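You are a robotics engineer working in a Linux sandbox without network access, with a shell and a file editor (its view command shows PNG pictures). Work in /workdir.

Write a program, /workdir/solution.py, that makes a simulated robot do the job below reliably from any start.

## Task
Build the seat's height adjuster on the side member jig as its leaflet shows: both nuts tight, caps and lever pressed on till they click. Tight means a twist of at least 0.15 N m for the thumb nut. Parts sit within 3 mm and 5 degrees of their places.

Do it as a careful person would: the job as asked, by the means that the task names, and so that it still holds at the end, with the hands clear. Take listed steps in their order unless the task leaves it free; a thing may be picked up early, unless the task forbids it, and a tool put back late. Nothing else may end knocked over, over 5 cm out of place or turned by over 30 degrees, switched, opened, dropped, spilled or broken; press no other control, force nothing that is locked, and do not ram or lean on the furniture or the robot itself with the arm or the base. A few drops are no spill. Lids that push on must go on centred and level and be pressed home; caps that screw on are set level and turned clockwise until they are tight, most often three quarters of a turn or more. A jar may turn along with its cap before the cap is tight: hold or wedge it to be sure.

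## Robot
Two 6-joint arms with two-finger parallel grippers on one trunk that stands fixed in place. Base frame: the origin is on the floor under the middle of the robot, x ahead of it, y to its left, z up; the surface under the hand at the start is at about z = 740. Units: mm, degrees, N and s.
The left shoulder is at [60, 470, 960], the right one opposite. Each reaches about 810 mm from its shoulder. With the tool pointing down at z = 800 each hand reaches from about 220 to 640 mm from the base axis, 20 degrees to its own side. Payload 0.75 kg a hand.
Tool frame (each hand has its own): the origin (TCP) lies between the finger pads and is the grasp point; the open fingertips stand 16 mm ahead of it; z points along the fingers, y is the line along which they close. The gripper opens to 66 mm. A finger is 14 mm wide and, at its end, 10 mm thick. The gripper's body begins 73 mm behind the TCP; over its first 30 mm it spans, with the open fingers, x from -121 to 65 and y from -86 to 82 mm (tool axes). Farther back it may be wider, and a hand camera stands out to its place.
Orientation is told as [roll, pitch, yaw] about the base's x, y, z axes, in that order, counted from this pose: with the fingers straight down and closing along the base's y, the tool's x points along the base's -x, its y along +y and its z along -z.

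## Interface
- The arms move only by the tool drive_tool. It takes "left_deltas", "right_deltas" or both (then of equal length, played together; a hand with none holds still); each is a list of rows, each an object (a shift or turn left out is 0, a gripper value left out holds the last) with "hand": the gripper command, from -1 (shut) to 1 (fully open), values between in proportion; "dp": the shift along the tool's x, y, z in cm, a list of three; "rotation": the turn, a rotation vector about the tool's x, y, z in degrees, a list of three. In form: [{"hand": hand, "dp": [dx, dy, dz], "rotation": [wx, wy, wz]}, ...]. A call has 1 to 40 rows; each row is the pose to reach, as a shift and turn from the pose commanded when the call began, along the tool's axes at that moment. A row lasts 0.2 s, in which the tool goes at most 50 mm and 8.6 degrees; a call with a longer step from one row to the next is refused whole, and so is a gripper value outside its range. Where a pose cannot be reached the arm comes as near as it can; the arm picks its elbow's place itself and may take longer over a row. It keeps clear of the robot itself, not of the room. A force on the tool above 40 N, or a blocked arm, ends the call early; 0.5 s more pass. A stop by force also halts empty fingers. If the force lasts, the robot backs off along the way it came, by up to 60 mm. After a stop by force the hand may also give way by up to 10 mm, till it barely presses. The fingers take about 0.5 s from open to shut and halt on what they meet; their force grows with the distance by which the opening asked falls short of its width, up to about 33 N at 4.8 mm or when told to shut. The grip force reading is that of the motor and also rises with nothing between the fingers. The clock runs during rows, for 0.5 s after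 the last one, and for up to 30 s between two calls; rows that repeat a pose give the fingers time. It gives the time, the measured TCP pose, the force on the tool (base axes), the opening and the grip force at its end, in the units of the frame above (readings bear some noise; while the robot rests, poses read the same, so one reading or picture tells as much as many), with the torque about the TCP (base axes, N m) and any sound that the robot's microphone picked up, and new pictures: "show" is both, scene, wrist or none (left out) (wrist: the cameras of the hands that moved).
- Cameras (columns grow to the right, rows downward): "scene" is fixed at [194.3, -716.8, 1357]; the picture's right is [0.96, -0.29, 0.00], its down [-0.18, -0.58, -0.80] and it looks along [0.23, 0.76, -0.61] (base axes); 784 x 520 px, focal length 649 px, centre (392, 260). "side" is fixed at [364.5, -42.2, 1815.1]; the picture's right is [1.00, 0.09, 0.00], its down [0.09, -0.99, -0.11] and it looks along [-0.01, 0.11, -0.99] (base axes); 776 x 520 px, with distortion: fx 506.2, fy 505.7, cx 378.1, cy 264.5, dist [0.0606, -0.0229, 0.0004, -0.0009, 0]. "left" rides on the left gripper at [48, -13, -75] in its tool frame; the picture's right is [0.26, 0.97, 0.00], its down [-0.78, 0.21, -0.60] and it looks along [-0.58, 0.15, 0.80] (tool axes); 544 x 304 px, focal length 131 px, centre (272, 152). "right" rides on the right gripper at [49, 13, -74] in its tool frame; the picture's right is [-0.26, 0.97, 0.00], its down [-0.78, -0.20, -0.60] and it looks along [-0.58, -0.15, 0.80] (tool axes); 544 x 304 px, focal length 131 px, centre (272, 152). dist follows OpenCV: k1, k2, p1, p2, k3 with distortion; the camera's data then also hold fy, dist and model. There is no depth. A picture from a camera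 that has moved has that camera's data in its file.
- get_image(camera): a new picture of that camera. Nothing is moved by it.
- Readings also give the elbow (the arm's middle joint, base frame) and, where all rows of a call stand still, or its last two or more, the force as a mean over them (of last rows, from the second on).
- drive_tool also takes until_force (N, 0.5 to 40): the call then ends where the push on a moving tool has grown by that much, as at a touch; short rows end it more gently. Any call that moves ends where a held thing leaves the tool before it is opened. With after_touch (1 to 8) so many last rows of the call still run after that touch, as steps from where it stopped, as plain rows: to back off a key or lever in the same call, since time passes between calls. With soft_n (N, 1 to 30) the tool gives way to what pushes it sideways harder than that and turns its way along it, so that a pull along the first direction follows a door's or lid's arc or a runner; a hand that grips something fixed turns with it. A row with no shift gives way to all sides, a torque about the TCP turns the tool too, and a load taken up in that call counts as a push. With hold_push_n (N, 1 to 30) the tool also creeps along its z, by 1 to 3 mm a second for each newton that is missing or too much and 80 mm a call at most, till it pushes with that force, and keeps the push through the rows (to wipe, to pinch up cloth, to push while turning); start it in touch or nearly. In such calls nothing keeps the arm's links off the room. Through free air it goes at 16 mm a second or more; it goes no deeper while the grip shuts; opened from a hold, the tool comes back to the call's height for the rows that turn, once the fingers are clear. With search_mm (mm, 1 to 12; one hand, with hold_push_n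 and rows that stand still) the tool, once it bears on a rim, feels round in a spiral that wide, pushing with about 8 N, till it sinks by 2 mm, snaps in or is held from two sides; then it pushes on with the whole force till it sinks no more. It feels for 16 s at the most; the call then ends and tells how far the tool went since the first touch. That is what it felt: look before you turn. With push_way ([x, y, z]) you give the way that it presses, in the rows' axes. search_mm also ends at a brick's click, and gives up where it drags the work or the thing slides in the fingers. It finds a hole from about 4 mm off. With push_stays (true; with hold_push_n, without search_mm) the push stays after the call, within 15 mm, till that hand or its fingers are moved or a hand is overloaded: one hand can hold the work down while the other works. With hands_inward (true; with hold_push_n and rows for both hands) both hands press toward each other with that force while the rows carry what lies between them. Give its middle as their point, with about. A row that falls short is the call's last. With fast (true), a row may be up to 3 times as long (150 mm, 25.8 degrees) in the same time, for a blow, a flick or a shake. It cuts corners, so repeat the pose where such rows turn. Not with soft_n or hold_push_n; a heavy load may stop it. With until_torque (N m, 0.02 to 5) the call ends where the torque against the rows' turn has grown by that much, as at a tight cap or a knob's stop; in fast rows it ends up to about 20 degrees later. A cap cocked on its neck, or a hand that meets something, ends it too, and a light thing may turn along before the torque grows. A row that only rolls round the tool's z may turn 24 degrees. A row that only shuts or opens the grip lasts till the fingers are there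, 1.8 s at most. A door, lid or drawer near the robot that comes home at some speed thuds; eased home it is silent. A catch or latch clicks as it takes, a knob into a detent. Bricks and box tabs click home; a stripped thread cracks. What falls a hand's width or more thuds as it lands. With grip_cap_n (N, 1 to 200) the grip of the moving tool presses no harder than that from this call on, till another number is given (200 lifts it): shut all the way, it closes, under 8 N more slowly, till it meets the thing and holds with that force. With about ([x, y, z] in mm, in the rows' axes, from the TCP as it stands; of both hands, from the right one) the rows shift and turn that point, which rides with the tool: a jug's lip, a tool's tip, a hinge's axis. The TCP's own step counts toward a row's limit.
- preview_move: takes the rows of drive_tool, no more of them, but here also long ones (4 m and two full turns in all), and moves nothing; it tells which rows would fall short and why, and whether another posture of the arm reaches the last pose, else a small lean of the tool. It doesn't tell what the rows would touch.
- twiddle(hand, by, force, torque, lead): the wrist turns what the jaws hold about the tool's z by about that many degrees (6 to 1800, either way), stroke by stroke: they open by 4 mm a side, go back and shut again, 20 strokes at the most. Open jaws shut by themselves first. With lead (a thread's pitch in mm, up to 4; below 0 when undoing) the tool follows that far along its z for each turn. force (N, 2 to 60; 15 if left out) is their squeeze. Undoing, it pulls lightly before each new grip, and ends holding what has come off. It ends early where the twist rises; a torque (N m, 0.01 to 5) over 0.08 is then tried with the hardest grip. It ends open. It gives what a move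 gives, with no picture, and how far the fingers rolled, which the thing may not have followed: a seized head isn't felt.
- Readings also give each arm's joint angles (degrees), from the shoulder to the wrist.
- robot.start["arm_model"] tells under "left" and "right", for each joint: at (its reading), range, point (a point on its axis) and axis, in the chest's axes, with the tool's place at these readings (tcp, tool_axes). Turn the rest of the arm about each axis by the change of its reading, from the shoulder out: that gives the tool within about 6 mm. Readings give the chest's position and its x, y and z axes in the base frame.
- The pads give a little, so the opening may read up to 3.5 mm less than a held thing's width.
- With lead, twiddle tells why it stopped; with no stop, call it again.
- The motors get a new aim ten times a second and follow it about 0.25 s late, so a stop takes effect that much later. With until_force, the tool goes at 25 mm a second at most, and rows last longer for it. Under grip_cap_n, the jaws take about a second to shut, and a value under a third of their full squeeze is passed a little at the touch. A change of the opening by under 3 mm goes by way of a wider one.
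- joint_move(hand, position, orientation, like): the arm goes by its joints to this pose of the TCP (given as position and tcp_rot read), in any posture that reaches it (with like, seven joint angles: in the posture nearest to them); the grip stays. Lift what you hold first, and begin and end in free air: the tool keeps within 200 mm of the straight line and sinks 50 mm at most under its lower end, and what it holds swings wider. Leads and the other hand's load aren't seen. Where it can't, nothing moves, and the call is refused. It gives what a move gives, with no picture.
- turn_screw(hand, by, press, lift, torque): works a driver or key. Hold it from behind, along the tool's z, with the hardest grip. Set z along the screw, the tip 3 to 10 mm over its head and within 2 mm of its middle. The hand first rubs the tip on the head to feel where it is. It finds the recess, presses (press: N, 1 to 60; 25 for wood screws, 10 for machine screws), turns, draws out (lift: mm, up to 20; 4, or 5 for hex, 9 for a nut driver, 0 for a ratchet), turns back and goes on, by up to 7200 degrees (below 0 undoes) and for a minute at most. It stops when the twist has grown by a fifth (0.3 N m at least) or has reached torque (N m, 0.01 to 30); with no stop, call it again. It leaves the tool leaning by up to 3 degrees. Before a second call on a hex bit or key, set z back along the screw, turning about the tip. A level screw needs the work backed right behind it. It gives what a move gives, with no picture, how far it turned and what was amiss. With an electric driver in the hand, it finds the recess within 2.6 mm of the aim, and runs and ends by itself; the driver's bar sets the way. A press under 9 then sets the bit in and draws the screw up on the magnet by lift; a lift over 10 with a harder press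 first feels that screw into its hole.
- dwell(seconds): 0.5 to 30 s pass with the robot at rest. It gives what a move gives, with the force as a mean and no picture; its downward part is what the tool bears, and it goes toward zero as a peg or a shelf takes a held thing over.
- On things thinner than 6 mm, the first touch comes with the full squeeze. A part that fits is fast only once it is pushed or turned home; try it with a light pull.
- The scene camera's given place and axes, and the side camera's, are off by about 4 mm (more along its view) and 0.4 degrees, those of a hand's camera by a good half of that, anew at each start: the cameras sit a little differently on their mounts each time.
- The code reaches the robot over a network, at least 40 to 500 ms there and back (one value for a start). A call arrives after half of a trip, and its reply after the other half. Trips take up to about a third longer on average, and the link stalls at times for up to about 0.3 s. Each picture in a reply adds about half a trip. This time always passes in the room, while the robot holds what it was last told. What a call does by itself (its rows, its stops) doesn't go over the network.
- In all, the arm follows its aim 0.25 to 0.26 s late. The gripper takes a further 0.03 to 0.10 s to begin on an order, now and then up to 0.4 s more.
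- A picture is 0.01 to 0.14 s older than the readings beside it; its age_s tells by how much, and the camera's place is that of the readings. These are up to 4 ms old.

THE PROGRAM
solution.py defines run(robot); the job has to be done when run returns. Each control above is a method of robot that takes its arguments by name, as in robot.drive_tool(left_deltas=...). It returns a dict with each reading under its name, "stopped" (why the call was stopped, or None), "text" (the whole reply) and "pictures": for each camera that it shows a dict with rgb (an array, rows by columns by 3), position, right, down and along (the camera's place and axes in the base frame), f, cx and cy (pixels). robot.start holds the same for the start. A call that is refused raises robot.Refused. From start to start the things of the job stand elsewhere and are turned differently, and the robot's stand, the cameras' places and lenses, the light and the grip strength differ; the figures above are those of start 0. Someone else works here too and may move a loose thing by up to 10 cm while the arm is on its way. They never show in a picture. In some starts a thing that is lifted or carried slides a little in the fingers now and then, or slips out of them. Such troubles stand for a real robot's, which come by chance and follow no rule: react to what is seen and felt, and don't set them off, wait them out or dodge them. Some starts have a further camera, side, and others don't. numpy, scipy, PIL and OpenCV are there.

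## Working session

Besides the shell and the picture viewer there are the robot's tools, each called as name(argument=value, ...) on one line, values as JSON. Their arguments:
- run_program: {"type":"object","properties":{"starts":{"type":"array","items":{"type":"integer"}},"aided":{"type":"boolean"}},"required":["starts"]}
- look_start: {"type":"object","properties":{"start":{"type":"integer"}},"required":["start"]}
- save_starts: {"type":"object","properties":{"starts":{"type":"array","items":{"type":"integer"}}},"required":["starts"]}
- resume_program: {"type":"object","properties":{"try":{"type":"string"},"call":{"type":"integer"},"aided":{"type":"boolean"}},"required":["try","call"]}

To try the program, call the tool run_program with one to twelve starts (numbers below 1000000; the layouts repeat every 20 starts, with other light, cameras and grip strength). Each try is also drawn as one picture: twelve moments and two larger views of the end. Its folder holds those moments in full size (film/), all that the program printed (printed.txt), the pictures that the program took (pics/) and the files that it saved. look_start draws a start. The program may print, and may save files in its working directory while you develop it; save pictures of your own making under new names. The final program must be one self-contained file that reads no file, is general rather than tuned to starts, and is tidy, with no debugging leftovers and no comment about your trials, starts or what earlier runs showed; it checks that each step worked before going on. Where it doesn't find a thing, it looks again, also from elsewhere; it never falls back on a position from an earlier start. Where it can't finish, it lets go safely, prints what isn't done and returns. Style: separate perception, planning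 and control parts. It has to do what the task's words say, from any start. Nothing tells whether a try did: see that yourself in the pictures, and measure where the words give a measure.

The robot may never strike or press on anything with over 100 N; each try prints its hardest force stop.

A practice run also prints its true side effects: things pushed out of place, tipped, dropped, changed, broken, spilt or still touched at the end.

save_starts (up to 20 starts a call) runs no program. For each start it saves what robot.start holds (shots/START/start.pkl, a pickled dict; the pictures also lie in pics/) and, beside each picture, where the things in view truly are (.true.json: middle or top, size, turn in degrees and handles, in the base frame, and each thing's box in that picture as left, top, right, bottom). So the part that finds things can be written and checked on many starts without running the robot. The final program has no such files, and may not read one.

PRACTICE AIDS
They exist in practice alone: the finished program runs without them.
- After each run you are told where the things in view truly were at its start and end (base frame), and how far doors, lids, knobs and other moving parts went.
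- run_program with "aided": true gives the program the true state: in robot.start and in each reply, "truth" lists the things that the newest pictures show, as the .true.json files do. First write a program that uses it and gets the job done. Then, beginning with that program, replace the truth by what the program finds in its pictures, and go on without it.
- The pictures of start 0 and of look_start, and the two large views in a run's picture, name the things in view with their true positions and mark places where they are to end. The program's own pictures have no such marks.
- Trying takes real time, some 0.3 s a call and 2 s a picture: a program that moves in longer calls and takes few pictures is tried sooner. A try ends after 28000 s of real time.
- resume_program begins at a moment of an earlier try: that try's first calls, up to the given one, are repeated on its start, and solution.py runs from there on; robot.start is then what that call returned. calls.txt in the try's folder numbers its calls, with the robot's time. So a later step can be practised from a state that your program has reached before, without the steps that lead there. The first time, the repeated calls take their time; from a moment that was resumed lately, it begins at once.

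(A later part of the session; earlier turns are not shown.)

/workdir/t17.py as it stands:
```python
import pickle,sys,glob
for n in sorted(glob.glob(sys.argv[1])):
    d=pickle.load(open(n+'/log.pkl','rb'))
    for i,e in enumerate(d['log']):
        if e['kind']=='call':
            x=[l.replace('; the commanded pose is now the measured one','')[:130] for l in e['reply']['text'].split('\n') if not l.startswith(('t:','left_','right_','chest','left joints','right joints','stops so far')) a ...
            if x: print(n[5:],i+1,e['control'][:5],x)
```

run_program(starts=[528,529,530,531,532,533,534,535,536,537,538,539])

```text
start 528: the program ran to its end; ended at 1015 s after 624 calls; force stops 0; side effects: none; picture: runs/046_start528/film.png
truly, at the start (base frame, mm): pivot bush middle [268.0, 173.0, 745.0], turned -138.0 degrees; pivot bush middle [244.0, -2.0, 745.0], turned -178.0 degrees; front link middle [558.0, 315.0, 755.0], turned -93.0 degrees; toothed link middle [546.0, 135.0, 755.0], turned -93.0 degrees; ratchet unit middle [568.0, -54.0, 760.0], turned -92.0 degrees; retaining cap middle [328.0, 249.0, 747.0], turned -145.0 degrees; retaining cap middle [444.0, 278.0, 747.0], turned -75.0 degrees; retaining cap middle [384.0, 325.0, 747.0], turned 2.0 degrees; retaining cap middle [304.0, 367.0, 747.0], turned 45.0 degrees; thumb nut middle [330.0, -156.0, 748.0], turned -161.0 degrees; thumb nut middle [292.0, -276.0, 748.0], turned 133.0 degrees; height lever middle [478.0, -162.0, 748.0], turned 158.0 degrees; hub cap middle [475.0, -310.0, 747.0], turned -55.0 degrees; link pad middle [552.0, 218.0, 746.0], turned -93.0 degrees; height adjuster leaflet middle [740.0, 105.0, 873.0], turned -88.0 degrees; knurled nut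 middle [545.0, -420.0, 748.0], turned 90.0 degrees
truly, at the end (base frame, mm): pivot bush middle [400.0, 175.0, 771.0], turned 176.0 degrees; pivot bush middle [400.0, -24.0, 771.0], turned 8.0 degrees; front link middle [352.0, 160.0, 771.0], turned 18.0 degrees; toothed link middle [356.0, -18.0, 771.0], turned -162.0 degrees; ratchet unit middle [400.0, 42.0, 786.0], turned -90.0 degrees; retaining cap middle [305.0, -55.0, 783.0], turned -116.0 degrees; retaining cap middle [305.0, 145.0, 783.0], turned 60.0 degrees; thumb nut middle [436.0, 54.0, 804.0], turned -153.0 degrees; thumb nut middle [364.0, 54.0, 804.0], turned -144.0 degrees; height lever middle [399.0, 96.0, 804.0], turned -90.0 degrees; hub cap middle [400.0, 42.0, 816.0], turned 34.0 degrees; knurled nut middle [545.0, -420.0, 748.0], turned 90.0 degrees; gearbox cover middle [549.0, -510.0, 748.0], turned -90.0 degrees; gear middle [380.0, -680.0, 754.0], turned 90.0 degrees; stripped gear middle [456.0, -680.0, 754.0], turned 90.0 degrees; scrap tray middle [556.0, -660.0, 755.0], turned -90.0 degrees
bush on the front pivot: the left hand did not get to its place
The height adjuster is built.

start 529: the program ran to its end; ended at 1026 s after 659 calls; force stops 0; side effects: none; picture: runs/046_start529/film.png
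truly, at the start (base frame, mm): pivot bush middle [245.0, -257.0, 745.0], turned 71.0 degrees; pivot bush middle [421.0, 58.0, 745.0], turned 179.0 degrees; front link middle [555.0, 72.0, 755.0], turned -90.0 degrees; toothed link middle [553.0, -108.0, 755.0], turned -90.0 degrees; ratchet unit middle [549.0, -259.0, 760.0], turned -76.0 degrees; retaining cap middle [348.0, 200.0, 747.0], turned -77.0 degrees; retaining cap middle [357.0, 67.0, 747.0], turned 4.0 degrees; retaining cap middle [257.0, -152.0, 747.0], turned -65.0 degrees; retaining cap middle [399.0, 157.0, 747.0], turned 35.0 degrees; thumb nut middle [270.0, -376.0, 748.0], turned 8.0 degrees; thumb nut middle [324.0, -325.0, 748.0], turned 20.0 degrees; height lever middle [503.0, -390.0, 748.0], turned 32.0 degrees; hub cap middle [363.0, -432.0, 747.0], turned 175.0 degrees; link pad middle [554.0, -25.0, 746.0], turned -90.0 degrees; knurled nut middle [545.0, -620.0, 748.0], turned 90.0 degrees; gearbox cover middle [549.0, -710.0, 748.0], turned -90.0 degrees
truly, at the end (base frame, mm): pivot bush middle [400.0, -225.0, 771.0], turned 102.0 degrees; pivot bush middle [400.0, -25.0, 771.0], turned 164.0 degrees; front link middle [352.0, -39.0, 771.0], turned 18.0 degrees; toothed link middle [356.0, -218.0, 771.0], turned -162.0 degrees; ratchet unit middle [399.0, -158.0, 786.0], turned -90.0 degrees; retaining cap middle [305.0, -55.0, 783.0], turned -77.0 degrees; retaining cap middle [400.0, -25.0, 783.0], turned -11.0 degrees; retaining cap middle [400.0, -225.0, 783.0], turned -34.0 degrees; retaining cap middle [305.0, -255.0, 783.0], turned -10.0 degrees; thumb nut middle [364.0, -146.0, 804.0], turned 2.0 degrees; thumb nut middle [436.0, -146.0, 804.0], turned 11.0 degrees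; height lever middle [400.0, -104.0, 804.0], turned -91.0 degrees; hub cap middle [399.0, -158.0, 816.0], turned -154.0 degrees; knurled nut middle [545.0, -620.0, 748.0], turned 90.0 degrees; orange work shirt middle [517.0, 680.0, 742.0]; gearbox cover middle [549.0, -710.0, 748.0], turned -90.0 degrees
toothed link: the right hand did not get to its place
The height adjuster is built.

start 530: the program ran to its end; ended at 905 s after 529 calls; force stops 0; side effects: none; picture: runs/046_start530/film.png
truly, at the start (base frame, mm): pivot bush middle [293.0, 217.0, 745.0], turned 139.0 degrees; pivot bush middle [363.0, 298.0, 745.0], turned -109.0 degrees; front link middle [540.0, 168.0, 755.0], turned -91.0 degrees; toothed link middle [536.0, -12.0, 755.0], turned -91.0 degrees; ratchet unit middle [550.0, -170.0, 760.0], turned -84.0 degrees; retaining cap middle [370.0, 227.0, 747.0], turned -63.0 degrees; retaining cap middle [303.0, 287.0, 747.0], turned -99.0 degrees; retaining cap middle [386.0, 148.0, 747.0], turned 124.0 degrees; retaining cap middle [274.0, 153.0, 747.0], turned -2.0 degrees; thumb nut middle [279.0, -296.0, 748.0], turned 32.0 degrees; thumb nut middle [356.0, -364.0, 748.0], turned 23.0 degrees; height lever middle [525.0, -355.0, 748.0], turned 111.0 degrees; hub cap middle [409.0, -314.0, 747.0], turned -115.0 degrees; link pad middle [539.0, 71.0, 746.0], turned -91.0 degrees
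truly, at the end (base frame, mm): pivot bush middle [400.0, -125.0, 771.0], turned -100.0 degrees; pivot bush middle [400.0, 74.0, 771.0], turned -71.0 degrees; front link middle [352.0, 60.0, 771.0], turned 17.0 degrees; toothed link middle [356.0, -118.0, 771.0], turned -162.0 degrees; ratchet unit middle [399.0, -58.0, 786.0], turned -90.0 degrees; retaining cap middle [400.0, 75.0, 783.0], turned -62.0 degrees; retaining cap middle [305.0, 45.0, 783.0], turned -113.0 degrees; retaining cap middle [400.0, -125.0, 783.0], turned -145.0 degrees; retaining cap middle [305.0, -155.0, 783.0], turned 103.0 degrees; thumb nut middle [364.0, -46.0, 804.0], turned 41.0 degrees; thumb nut middle [436.0, -46.0, 804.0], turned -45.0 degrees; height lever middle [399.0, -4.0, 804.0], turned -90.0 degrees; hub cap middle [399.0, -58.0, 816.0], turned -85.0 degrees; knurled nut middle [545.0, -520.0, 748.0], turned 90.0 degrees; gearbox cover middle [549.0, -610.0, 748.0], turned -90.0 degrees; gear middle [380.0, -780.0, 754.0], turned 90.0 degrees
toothed link: something has come in the way of the toothed link
The height adjuster is built.

start 531: the program ran to its end; ended at 964 s after 630 calls; force stops 0; side effects: none; picture: runs/046_start531/film.png
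truly, at the start (base frame, mm): pivot bush middle [455.0, 285.0, 745.0], turned 113.0 degrees; pivot bush middle [455.0, 377.0, 745.0], turned 131.0 degrees; front link middle [582.0, 339.0, 755.0], turned -87.0 degrees; toothed link middle [590.0, 159.0, 755.0], turned -87.0 degrees; ratchet unit middle [619.0, -21.0, 760.0], turned -89.0 degrees; retaining cap middle [529.0, 450.0, 747.0], turned 63.0 degrees; retaining cap middle [392.0, 301.0, 747.0], turned 87.0 degrees; retaining cap middle [301.0, 83.0, 747.0], turned -127.0 degrees; retaining cap middle [398.0, 383.0, 747.0], turned -29.0 degrees; thumb nut middle [473.0, -184.0, 748.0], turned -34.0 degrees; thumb nut middle [352.0, -86.0, 748.0], turned 78.0 degrees; height lever middle [555.0, -108.0, 748.0], turned -8.0 degrees; hub cap middle [394.0, -117.0, 747.0], turned -87.0 degrees; link pad middle [587.0, 242.0, 746.0], turned -87.0 degrees
truly, at the end (base frame, mm): pivot bush middle [450.0, 26.0, 771.0], turned 129.0 degrees; pivot bush middle [450.0, 226.0, 771.0], turned 115.0 degrees; front link middle [402.0, 211.0, 771.0], turned 18.0 degrees; toothed link middle [406.0, 32.0, 771.0], turned -162.0 degrees; ratchet unit middle [450.0, 92.0, 786.0], turned -91.0 degrees; retaining cap middle [355.0, 195.0, 783.0], turned -56.0 degrees; retaining cap middle [355.0, -5.0, 783.0], turned 87.0 degrees; retaining cap middle [450.0, 25.0, 783.0], turned -112.0 degrees; retaining cap middle [450.0, 225.0, 783.0], turned -45.0 degrees; thumb nut middle [414.0, 104.0, 804.0], turned -10.0 degrees; thumb nut middle [486.0, 104.0, 804.0], turned 72.0 degrees; height lever middle [449.0, 147.0, 804.0], turned -89.0 degrees; hub cap middle [450.0, 92.0, 816.0], turned -42.0 degrees; gear middle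 [430.0, -630.0, 754.0], turned 90.0 degrees; stripped gear middle [506.0, -630.0, 754.0], turned 90.0 degrees; gearbox cover middle [599.0, -460.0, 748.0], turned -90.0 degrees
lever: something has come in the way of the height lever
The height adjuster is built.

start 532: the program ran to its end; ended at 933 s after 621 calls; force stops 0; side effects: none; picture: runs/046_start532/film.png
truly, at the start (base frame, mm): pivot bush middle [294.0, 201.0, 745.0], turned 8.0 degrees; pivot bush middle [265.0, -113.0, 745.0], turned 84.0 degrees; front link middle [501.0, 131.0, 755.0], turned -79.0 degrees; toothed link middle [535.0, -45.0, 755.0], turned -79.0 degrees; ratchet unit middle [548.0, -220.0, 760.0], turned -96.0 degrees; retaining cap middle [302.0, 138.0, 747.0], turned -103.0 degrees; retaining cap middle [289.0, 48.0, 747.0], turned 19.0 degrees; retaining cap middle [335.0, 50.0, 747.0], turned 104.0 degrees; retaining cap middle [368.0, 194.0, 747.0], turned -167.0 degrees; thumb nut middle [399.0, -531.0, 748.0], turned -75.0 degrees; thumb nut middle [341.0, -431.0, 748.0], turned 45.0 degrees; height lever middle [517.0, -337.0, 748.0], turned -24.0 degrees; hub cap middle [253.0, -323.0, 747.0], turned 29.0 degrees; link pad middle [520.0, 36.0, 746.0], turned -79.0 degrees; knurled nut middle [545.0, -620.0, 748.0], turned 90.0 degrees
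truly, at the end (base frame, mm): pivot bush middle [400.0, -25.0, 771.0], turned 67.0 degrees; pivot bush middle [400.0, -224.0, 771.0], turned 113.0 degrees; front link middle [352.0, -40.0, 771.0], turned 18.0 degrees; toothed link middle [356.0, -218.0, 771.0], turned -163.0 degrees; ratchet unit middle [400.0, -158.0, 786.0], turned -91.0 degrees; retaining cap middle [305.0, -255.0, 783.0], turned 30.0 degrees; retaining cap middle [400.0, -225.0, 783.0], turned 20.0 degrees; retaining cap middle [400.0, -25.0, 783.0], turned 103.0 degrees; retaining cap middle [305.0, -55.0, 783.0], turned 179.0 degrees; thumb nut middle [436.0, -146.0, 804.0], turned -33.0 degrees; thumb nut middle [364.0, -146.0, 804.0], turned -77.0 degrees; height lever middle [399.0, -103.0, 804.0], turned -90.0 degrees; hub cap middle [400.0, -158.0, 816.0], turned 58.0 degrees; knurled nut middle [545.0, -620.0, 748.0], turned 90.0 degrees; orange work shirt middle [517.0, 680.0, 742.0]; gearbox cover middle [549.0, -710.0, 748.0], turned -90.0 degrees
The height adjuster is built.

start 533: the program ran to its end; ended at 1092 s after 744 calls; force stops 0; side effects: none; picture: runs/046_start533/film.png
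truly, at the start (base frame, mm): pivot bush middle [314.0, 354.0, 745.0], turned -126.0 degrees; pivot bush middle [430.0, 306.0, 745.0], turned -75.0 degrees; front link middle [559.0, 309.0, 755.0], turned -96.0 degrees; toothed link middle [540.0, 131.0, 755.0], turned -96.0 degrees; ratchet unit middle [542.0, -28.0, 760.0], turned -109.0 degrees; retaining cap middle [356.0, 263.0, 747.0], turned -170.0 degrees; retaining cap middle [290.0, 267.0, 747.0], turned -116.0 degrees; retaining cap middle [407.0, 354.0, 747.0], turned 11.0 degrees; retaining cap middle [257.0, 147.0, 747.0], turned 116.0 degrees; thumb nut middle [564.0, -173.0, 748.0], turned -100.0 degrees; thumb nut middle [445.0, -270.0, 748.0], turned -132.0 degrees; height lever middle [477.0, -124.0, 748.0], turned 0.0 degrees; hub cap middle [352.0, -248.0, 747.0], turned -20.0 degrees; link pad middle [549.0, 213.0, 746.0], turned -96.0 degrees
truly, at the end (base frame, mm): pivot bush middle [400.0, 176.0, 771.0], turned -129.0 degrees; pivot bush middle [400.0, -25.0, 771.0], turned -165.0 degrees; front link middle [353.0, 161.0, 771.0], turned 18.0 degrees; toothed link middle [356.0, -18.0, 771.0], turned -162.0 degrees; ratchet unit middle [399.0, 42.0, 786.0], turned -90.0 degrees; retaining cap middle [400.0, 175.0, 783.0], turned 175.0 degrees; retaining cap middle [305.0, -55.0, 783.0], turned -41.0 degrees; retaining cap middle [400.0, -25.0, 783.0], turned -95.0 degrees; retaining cap middle [305.0, 145.0, 783.0], turned -109.0 degrees; thumb nut middle [364.0, 54.0, 804.0], turned -97.0 degrees; thumb nut middle [436.0, 54.0, 804.0], turned -114.0 degrees; height lever middle [401.0, 96.0, 804.0], turned -91.0 degrees; hub cap middle [399.0, 42.0, 816.0], turned -93.0 degrees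; gear middle [380.0, -680.0, 754.0], turned 90.0 degrees; knurled nut middle [545.0, -420.0, 748.0], turned 90.0 degrees; gearbox cover middle [549.0, -510.0, 748.0], turned -90.0 degrees
The height adjuster is built.

start 534: the program ran to its end; ended at 1073 s after 656 calls; force stops 0; side effects: none; picture: runs/046_start534/film.png
truly, at the start (base frame, mm): pivot bush middle [322.0, 355.0, 745.0], turned 87.0 degrees; pivot bush middle [347.0, 219.0, 745.0], turned -7.0 degrees; front link middle [612.0, 265.0, 755.0], turned -89.0 degrees; toothed link middle [613.0, 85.0, 755.0], turned -89.0 degrees; ratchet unit middle [625.0, -100.0, 760.0], turned 164.0 degrees; retaining cap middle [349.0, 284.0, 747.0], turned -90.0 degrees; retaining cap middle [444.0, 238.0, 747.0], turned 8.0 degrees; retaining cap middle [308.0, 25.0, 747.0], turned 66.0 degrees; retaining cap middle [493.0, 248.0, 747.0], turned -103.0 degrees; thumb nut middle [296.0, -121.0, 748.0], turned 133.0 degrees; thumb nut middle [331.0, -380.0, 748.0], turned -75.0 degrees; height lever middle [407.0, -242.0, 748.0], turned -155.0 degrees; hub cap middle [544.0, -283.0, 747.0], turned -59.0 degrees; link pad middle [613.0, 168.0, 746.0], turned -89.0 degrees
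truly, at the end (base frame, mm): pivot bush middle [450.0, 125.0, 771.0], turned 144.0 degrees; pivot bush middle [450.0, -75.0, 771.0], turned -158.0 degrees; front link middle [402.0, 110.0, 771.0], turned 18.0 degrees; toothed link middle [406.0, -69.0, 771.0], turned -163.0 degrees; ratchet unit middle [450.0, -7.0, 786.0], turned -90.0 degrees; retaining cap middle [450.0, 125.0, 783.0], turned -105.0 degrees; retaining cap middle [355.0, 95.0, 783.0], turned -7.0 degrees; retaining cap middle [450.0, -75.0, 783.0], turned 97.0 degrees; retaining cap middle [355.0, -105.0, 783.0], turned -175.0 degrees; thumb nut middle [486.0, 4.0, 804.0], turned 159.0 degrees; thumb nut middle [414.0, 4.0, 804.0], turned -140.0 degrees; height lever middle [450.0, 47.0, 804.0], turned -90.0 degrees; hub cap middle [450.0, -7.0, 816.0], turned -30.0 degrees; knurled nut middle [595.0, -470.0, 748.0], turned 90.0 degrees; gear middle [430.0, -730.0, 754.0], turned 90.0 degrees; gearbox cover middle [599.0, -560.0, 748.0], turned -90.0 degrees
The height adjuster is built.

start 535: the program ran to its end; ended at 1134 s after 752 calls; force stops 0; side effects: none; picture: runs/046_start535/film.png
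truly, at the start (base frame, mm): pivot bush middle [318.0, 170.0, 745.0], turned -65.0 degrees; pivot bush middle [317.0, 111.0, 745.0], turned 104.0 degrees; front link middle [613.0, 220.0, 755.0], turned -94.0 degrees; toothed link middle [598.0, 41.0, 755.0], turned -94.0 degrees; ratchet unit middle [604.0, -116.0, 760.0], turned -90.0 degrees; retaining cap middle [458.0, 336.0, 747.0], turned -44.0 degrees; retaining cap middle [381.0, 232.0, 747.0], turned -23.0 degrees; retaining cap middle [471.0, 190.0, 747.0], turned -85.0 degrees; retaining cap middle [311.0, 267.0, 747.0], turned -70.0 degrees; thumb nut middle [312.0, -139.0, 748.0], turned -67.0 degrees; thumb nut middle [335.0, -204.0, 748.0], turned 85.0 degrees; height lever middle [526.0, -212.0, 748.0], turned -17.0 degrees; hub cap middle [348.0, -288.0, 747.0], turned -107.0 degrees
truly, at the end (base frame, mm): pivot bush middle [450.0, -75.0, 771.0], turned -123.0 degrees; pivot bush middle [450.0, 126.0, 771.0], turned 73.0 degrees; front link middle [402.0, 111.0, 771.0], turned 18.0 degrees; toothed link middle [406.0, -68.0, 771.0], turned -162.0 degrees; ratchet unit middle [449.0, -8.0, 786.0], turned -90.0 degrees; retaining cap middle [450.0, -75.0, 783.0], turned 150.0 degrees; retaining cap middle [355.0, 95.0, 783.0], turned -38.0 degrees; retaining cap middle [355.0, -105.0, 783.0], turned -73.0 degrees; retaining cap middle [450.0, 125.0, 783.0], turned -70.0 degrees; thumb nut middle [414.0, 4.0, 804.0], turned 146.0 degrees; thumb nut middle [486.0, 4.0, 804.0], turned -129.0 degrees; height lever middle [450.0, 47.0, 804.0], turned -90.0 degrees; hub cap middle [449.0, -8.0, 816.0], turned -168.0 degrees; knurled nut middle [595.0, -470.0, 748.0], turned 90.0 degrees; gearbox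 cover middle [599.0, -560.0, 748.0], turned -90.0 degrees; gear middle [430.0, -730.0, 754.0], turned 90.0 degrees
The height adjuster is built.

start 536: the program ran to its end; ended at 1099 s after 771 calls; force stops 0; side effects: none; picture: runs/046_start536/film.png
truly, at the start (base frame, mm): pivot bush middle [315.0, 124.0, 745.0], turned 29.0 degrees; pivot bush middle [308.0, 201.0, 745.0], turned 135.0 degrees; front link middle [574.0, 269.0, 755.0], turned -83.0 degrees; toothed link middle [595.0, 91.0, 755.0], turned -83.0 degrees; ratchet unit middle [580.0, -198.0, 760.0], turned 114.0 degrees; retaining cap middle [435.0, 222.0, 747.0], turned 93.0 degrees; retaining cap middle [413.0, 325.0, 747.0], turned 113.0 degrees; retaining cap middle [326.0, 291.0, 747.0], turned -45.0 degrees; retaining cap middle [364.0, 240.0, 747.0], turned 119.0 degrees; thumb nut middle [293.0, -55.0, 748.0], turned -10.0 degrees; thumb nut middle [308.0, -217.0, 748.0], turned 110.0 degrees; height lever middle [439.0, -328.0, 748.0], turned -89.0 degrees; hub cap middle [344.0, -334.0, 747.0], turned 29.0 degrees; link pad middle [586.0, 173.0, 746.0], turned -83.0 degrees
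truly, at the end (base frame, mm): pivot bush middle [450.0, 125.0, 771.0], turned -28.0 degrees; pivot bush middle [450.0, -75.0, 771.0], turned 18.0 degrees; front link middle [403.0, 110.0, 771.0], turned 18.0 degrees; toothed link middle [406.0, -68.0, 771.0], turned -162.0 degrees; ratchet unit middle [450.0, -8.0, 786.0], turned -90.0 degrees; retaining cap middle [450.0, -75.0, 783.0], turned -57.0 degrees; retaining cap middle [355.0, -105.0, 783.0], turned -38.0 degrees; thumb nut middle [486.0, 4.0, 804.0], turned 43.0 degrees; thumb nut middle [414.0, 4.0, 804.0], turned 28.0 degrees; height lever middle [450.0, 46.0, 804.0], turned -90.0 degrees; hub cap middle [450.0, -8.0, 816.0], turned -47.0 degrees; knurled nut middle [595.0, -470.0, 748.0], turned 90.0 degrees; gearbox cover middle [599.0, -560.0, 748.0], turned -90.0 degrees; gear middle [430.0, -730.0, 754.0], turned 90.0 degrees; stripped gear middle [506.0, -730.0, 754.0], turned 90.0 degrees; scrap tray middle [606.0, -710.0, 755.0], turned -90.0 degrees
The height adjuster is built.

start 537: the program ran to its end; ended at 1008 s after 586 calls; force stops 0; side effects: none; picture: runs/046_start537/film.png
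truly, at the start (base frame, mm): pivot bush middle [289.0, 163.0, 745.0], turned 85.0 degrees; pivot bush middle [293.0, 115.0, 745.0], turned 91.0 degrees; front link middle [558.0, 79.0, 755.0], turned -88.0 degrees; toothed link middle [563.0, -100.0, 755.0], turned -88.0 degrees; ratchet unit middle [563.0, -257.0, 760.0], turned -106.0 degrees; retaining cap middle [387.0, 143.0, 747.0], turned 87.0 degrees; retaining cap middle [407.0, 74.0, 747.0], turned 39.0 degrees; retaining cap middle [462.0, 91.0, 747.0], turned 42.0 degrees; retaining cap middle [580.0, 192.0, 747.0], turned -82.0 degrees; thumb nut middle [263.0, -71.0, 748.0], turned -159.0 degrees; thumb nut middle [453.0, -511.0, 748.0], turned -69.0 degrees; height lever middle [499.0, -416.0, 748.0], turned -43.0 degrees; hub cap middle [288.0, -340.0, 747.0], turned -61.0 degrees; link pad middle [561.0, -18.0, 746.0], turned -88.0 degrees
truly, at the end (base frame, mm): pivot bush middle [400.0, -25.0, 771.0], turned 132.0 degrees; pivot bush middle [400.0, -225.0, 771.0], turned -141.0 degrees; front link middle [352.0, -40.0, 771.0], turned 17.0 degrees; toothed link middle [356.0, -219.0, 771.0], turned -163.0 degrees; ratchet unit middle [399.0, -158.0, 786.0], turned -90.0 degrees; retaining cap middle [305.0, -255.0, 783.0], turned 58.0 degrees; retaining cap middle [400.0, -225.0, 783.0], turned -96.0 degrees; retaining cap middle [400.0, -25.0, 783.0], turned 27.0 degrees; retaining cap middle [305.0, -55.0, 783.0], turned 112.0 degrees; thumb nut middle [364.0, -146.0, 804.0], turned -136.0 degrees; thumb nut middle [436.0, -146.0, 804.0], turned -27.0 degrees; height lever middle [399.0, -103.0, 804.0], turned -90.0 degrees; hub cap middle [399.0, -158.0, 816.0], turned -44.0 degrees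; knurled nut middle [545.0, -620.0, 748.0], turned 90.0 degrees; orange work shirt middle [517.0, 680.0, 742.0]; gearbox cover middle [549.0, -710.0, 748.0], turned -90.0 degrees
cap on the front rail pin: something has come in the way of the retaining cap
ratchet unit: the ratchet unit is not where it was
The height adjuster is built.

start 538: the program ran to its end; ended at 1373 s after 916 calls; force stops 0; side effects: none; picture: runs/046_start538/film.png
truly, at the start (base frame, mm): pivot bush middle [476.0, 292.0, 745.0], turned -90.0 degrees; pivot bush middle [477.0, 235.0, 745.0], turned 90.0 degrees; front link middle [597.0, 259.0, 755.0], turned -85.0 degrees; toothed link middle [611.0, 80.0, 755.0], turned -85.0 degrees; ratchet unit middle [461.0, -365.0, 760.0], turned 174.0 degrees; retaining cap middle [389.0, 313.0, 747.0], turned -27.0 degrees; retaining cap middle [298.0, 47.0, 747.0], turned -38.0 degrees; retaining cap middle [527.0, -125.0, 747.0], turned -106.0 degrees; retaining cap middle [429.0, 199.0, 747.0], turned -156.0 degrees; thumb nut middle [650.0, -155.0, 748.0], turned -71.0 degrees; thumb nut middle [291.0, 0.0, 748.0], turned 103.0 degrees; height lever middle [454.0, -230.0, 748.0], turned 161.0 degrees; hub cap middle [336.0, -302.0, 747.0], turned 103.0 degrees; link pad middle [605.0, 163.0, 746.0], turned -85.0 degrees
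truly, at the end (base frame, mm): pivot bush middle [450.0, 126.0, 771.0], turned -120.0 degrees; pivot bush middle [450.0, -75.0, 771.0], turned 142.0 degrees; front link middle [402.0, 110.0, 771.0], turned 18.0 degrees; toothed link middle [406.0, -69.0, 771.0], turned -163.0 degrees; ratchet unit middle [450.0, -8.0, 786.0], turned -90.0 degrees; retaining cap middle [450.0, 125.0, 783.0], turned -43.0 degrees; retaining cap middle [450.0, -75.0, 783.0], turned -63.0 degrees; retaining cap middle [355.0, -105.0, 783.0], turned -61.0 degrees; retaining cap middle [355.0, 95.0, 783.0], turned -172.0 degrees; thumb nut middle [414.0, 4.0, 804.0], turned -44.0 degrees; thumb nut middle [486.0, 4.0, 804.0], turned 166.0 degrees; height lever middle [450.0, 47.0, 804.0], turned -90.0 degrees; hub cap middle [450.0, -8.0, 816.0], turned -169.0 degrees; knurled nut middle [595.0, -470.0, 748.0], turned 90.0 degrees; gearbox cover middle [599.0, -560.0, 748.0], turned -90.0 degrees; gear middle [430.0, -730.0, 754.0], turned 90.0 degrees
toothed link: the right arm was stopped: stopped in row 9 (right hand): the held thing left the tool; the commanded pose is now the measured one
toothed link: the right arm was stopped: stopped in row 8 (right hand): the held thing left the tool; the commanded pose is now the measured one
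ratchet unit: the ratchet unit is not where it was
The height adjuster is built.

start 539: the program ran to its end; ended at 893 s after 574 calls; force stops 0; side effects: none; picture: runs/046_start539/film.png
truly, at the start (base frame, mm): pivot bush middle [429.0, 133.0, 745.0], turned 88.0 degrees; pivot bush middle [439.0, 277.0, 745.0], turned 111.0 degrees; front link middle [558.0, 178.0, 755.0], turned -92.0 degrees; toothed link middle [552.0, -1.0, 755.0], turned -92.0 degrees; ratchet unit middle [532.0, -144.0, 760.0], turned -75.0 degrees; retaining cap middle [512.0, 293.0, 747.0], turned -105.0 degrees; retaining cap middle [321.0, 175.0, 747.0], turned 168.0 degrees; retaining cap middle [273.0, 144.0, 747.0], turned -6.0 degrees; retaining cap middle [408.0, 212.0, 747.0], turned -160.0 degrees; thumb nut middle [269.0, -3.0, 748.0], turned 96.0 degrees; thumb nut middle [344.0, -438.0, 748.0], turned 4.0 degrees; height lever middle [446.0, -281.0, 748.0], turned 13.0 degrees; hub cap middle [281.0, -218.0, 747.0], turned 173.0 degrees; link pad middle [556.0, 81.0, 746.0], turned -92.0 degrees; height adjuster leaflet middle [738.0, -48.0, 873.0], turned -85.0 degrees
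truly, at the end (base frame, mm): pivot bush middle [400.0, 76.0, 771.0], turned 108.0 degrees; pivot bush middle [400.0, -124.0, 771.0], turned -49.0 degrees; front link middle [353.0, 61.0, 771.0], turned 18.0 degrees; toothed link middle [356.0, -118.0, 771.0], turned -162.0 degrees; ratchet unit middle [399.0, -58.0, 786.0], turned -90.0 degrees; retaining cap middle [305.0, 45.0, 783.0], turned -121.0 degrees; retaining cap middle [400.0, 75.0, 783.0], turned 168.0 degrees; retaining cap middle [305.0, -155.0, 783.0], turned 69.0 degrees; retaining cap middle [400.0, -125.0, 783.0], turned -40.0 degrees; thumb nut middle [364.0, -46.0, 804.0], turned 144.0 degrees; thumb nut middle [436.0, -46.0, 804.0], turned -58.0 degrees; height lever middle [400.0, -3.0, 804.0], turned -90.0 degrees; hub cap middle [399.0, -58.0, 816.0], turned -171.0 degrees; knurled nut middle [545.0, -520.0, 748.0], turned 90.0 degrees; gearbox cover middle [549.0, -610.0, 748.0], turned -90.0 degrees; gear middle [380.0, -780.0, 754.0], turned 90.0 degrees
The height adjuster is built.
```

View /workdir/runs/046_start528/film.png

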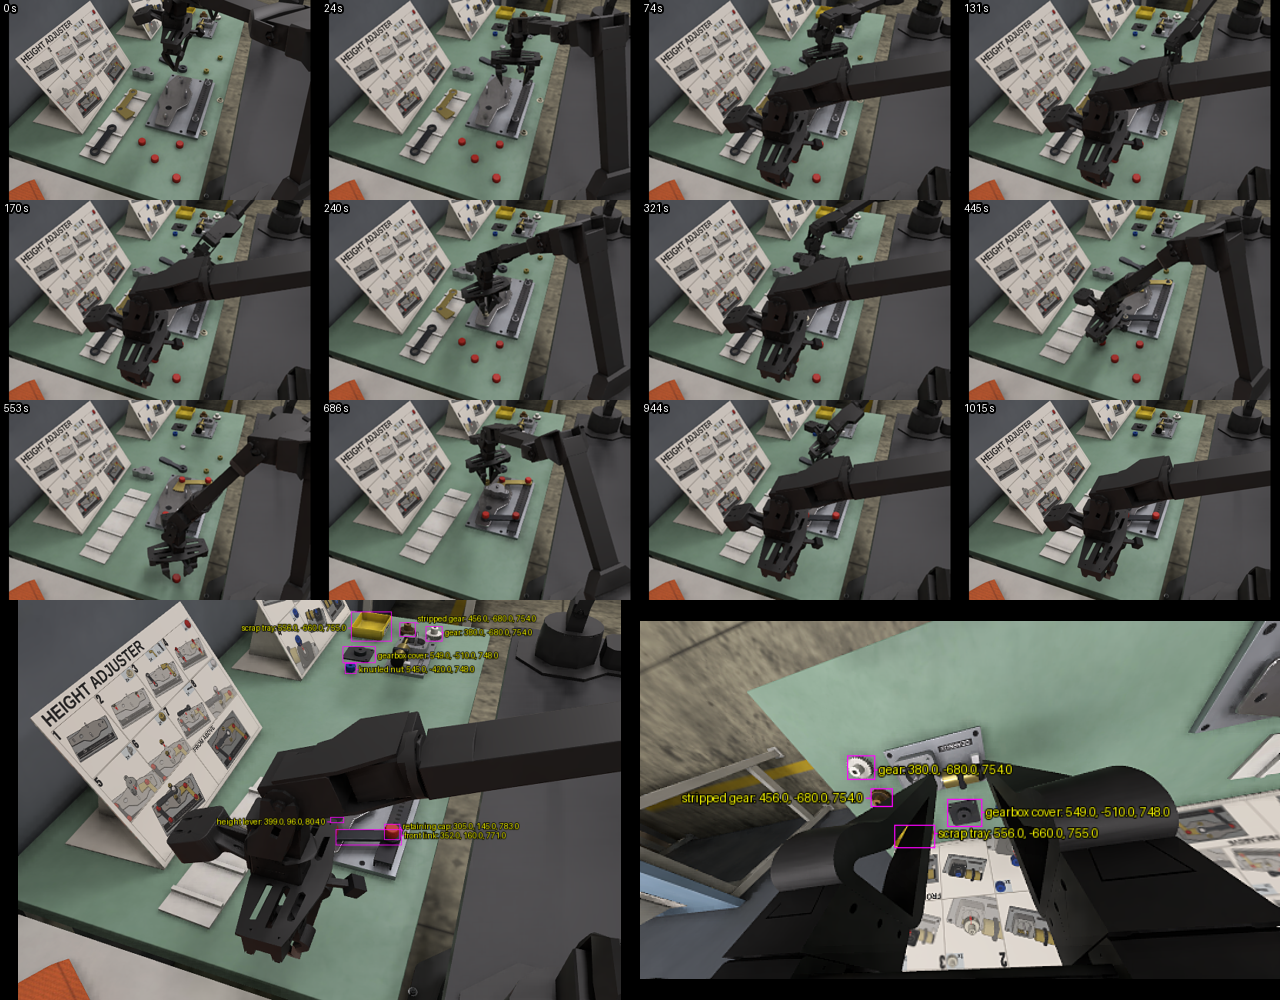

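```bash
cd /workdir && ls runs/046_start528 runs/046_start528/film && grep -h -B6 -A3 TROUBLE runs/046_start528/notes.txt runs/046_start529/notes.txt | cut -c1-220; python3 t17.py 'runs/046*' | cut -c1-220 | head -60
```

```text
runs/046_start528:
calls.txt
ck_0.txt
ck_1.txt
ck_10.txt
ck_11.txt
ck_12.txt
ck_2.txt
ck_3.txt
ck_4.txt
ck_5.txt
ck_6.txt
ck_7.txt
ck_8.txt
ck_9.txt
film
film.png
log.pkl
notes.txt
pics
printed.txt
solution.py

runs/046_start528/film:
00_0s.png
01_24s.png
02_74s.png
03_131s.png
04_170s.png
05_240s.png
06_321s.png
07_445s.png
08_553s.png
09_686s.png
10_944s.png
11_1015s.png
92    approach 4 [-1.26  1.12 -3.6 ] 1.69
94    approach 5 [-1.2   1.19 -3.56] 1.69
96    approach 6 [-1.32  1.19 -3.57] 1.78
98    approach 7 [-1.37  1.32 -3.51] 1.9
100    approach 8 [-1.3   1.23 -3.63] 1.8
102    approach 9 [-1.34  1.15 -3.65] 1.77
102 TROUBLE the left hand did not get to its place 211.8
104 bush on the front pivot left cost 2.01 tilt 3.0 False [277.93 168.68 740.12] w 16.0 False 
105    drift 0.77
106   track 105 pivot bush True 0.85 0.9 [-0.64  0.04  0.  ] [ 0.03 -0.01 -0.  ] z 0.12 gap 65.7
--
101   track 100 toothed link True 0.89 0.5 [-0.49 -2.3   0.72] [-0.28 -0.27 -0.26] z 12.85 gap 65.4
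102    drift 1.27
103    drift 0.9
104   track 103 toothed link True 0.92 0.59 [-0.32  0.47 -0.18] [-0.2   0.16  0.33] z 12.66 gap 36.5
106    approach 0 [-0.8  -0.55 -1.39] 0.97
108    approach 1 [-1.92 -0.56 -9.17] 2.0
108 TROUBLE the right hand did not get to its place 224.7
110 toothed link right cost 8.07 tilt 14.39 False [ 554.77 -104.77  752.8 ] w 22.0 False 
111    drift 0.94
112   track 111 toothed link True 0.92 0.51 [-0.12 -0.12  0.26] [-0.81 -0.24 -0.19] z 12.92 gap 65.3
046_start529 612 drive ['stopped in row 4 (right hand): the held thing left the tool']
046_start536 682 joint ['stopped (right hand): the held thing left the tool']
046_start538 190 drive ['stopped in row 9 (right hand): the held thing left the tool']
046_start538 261 drive ['stopped in row 8 (right hand): the held thing left the tool']
```

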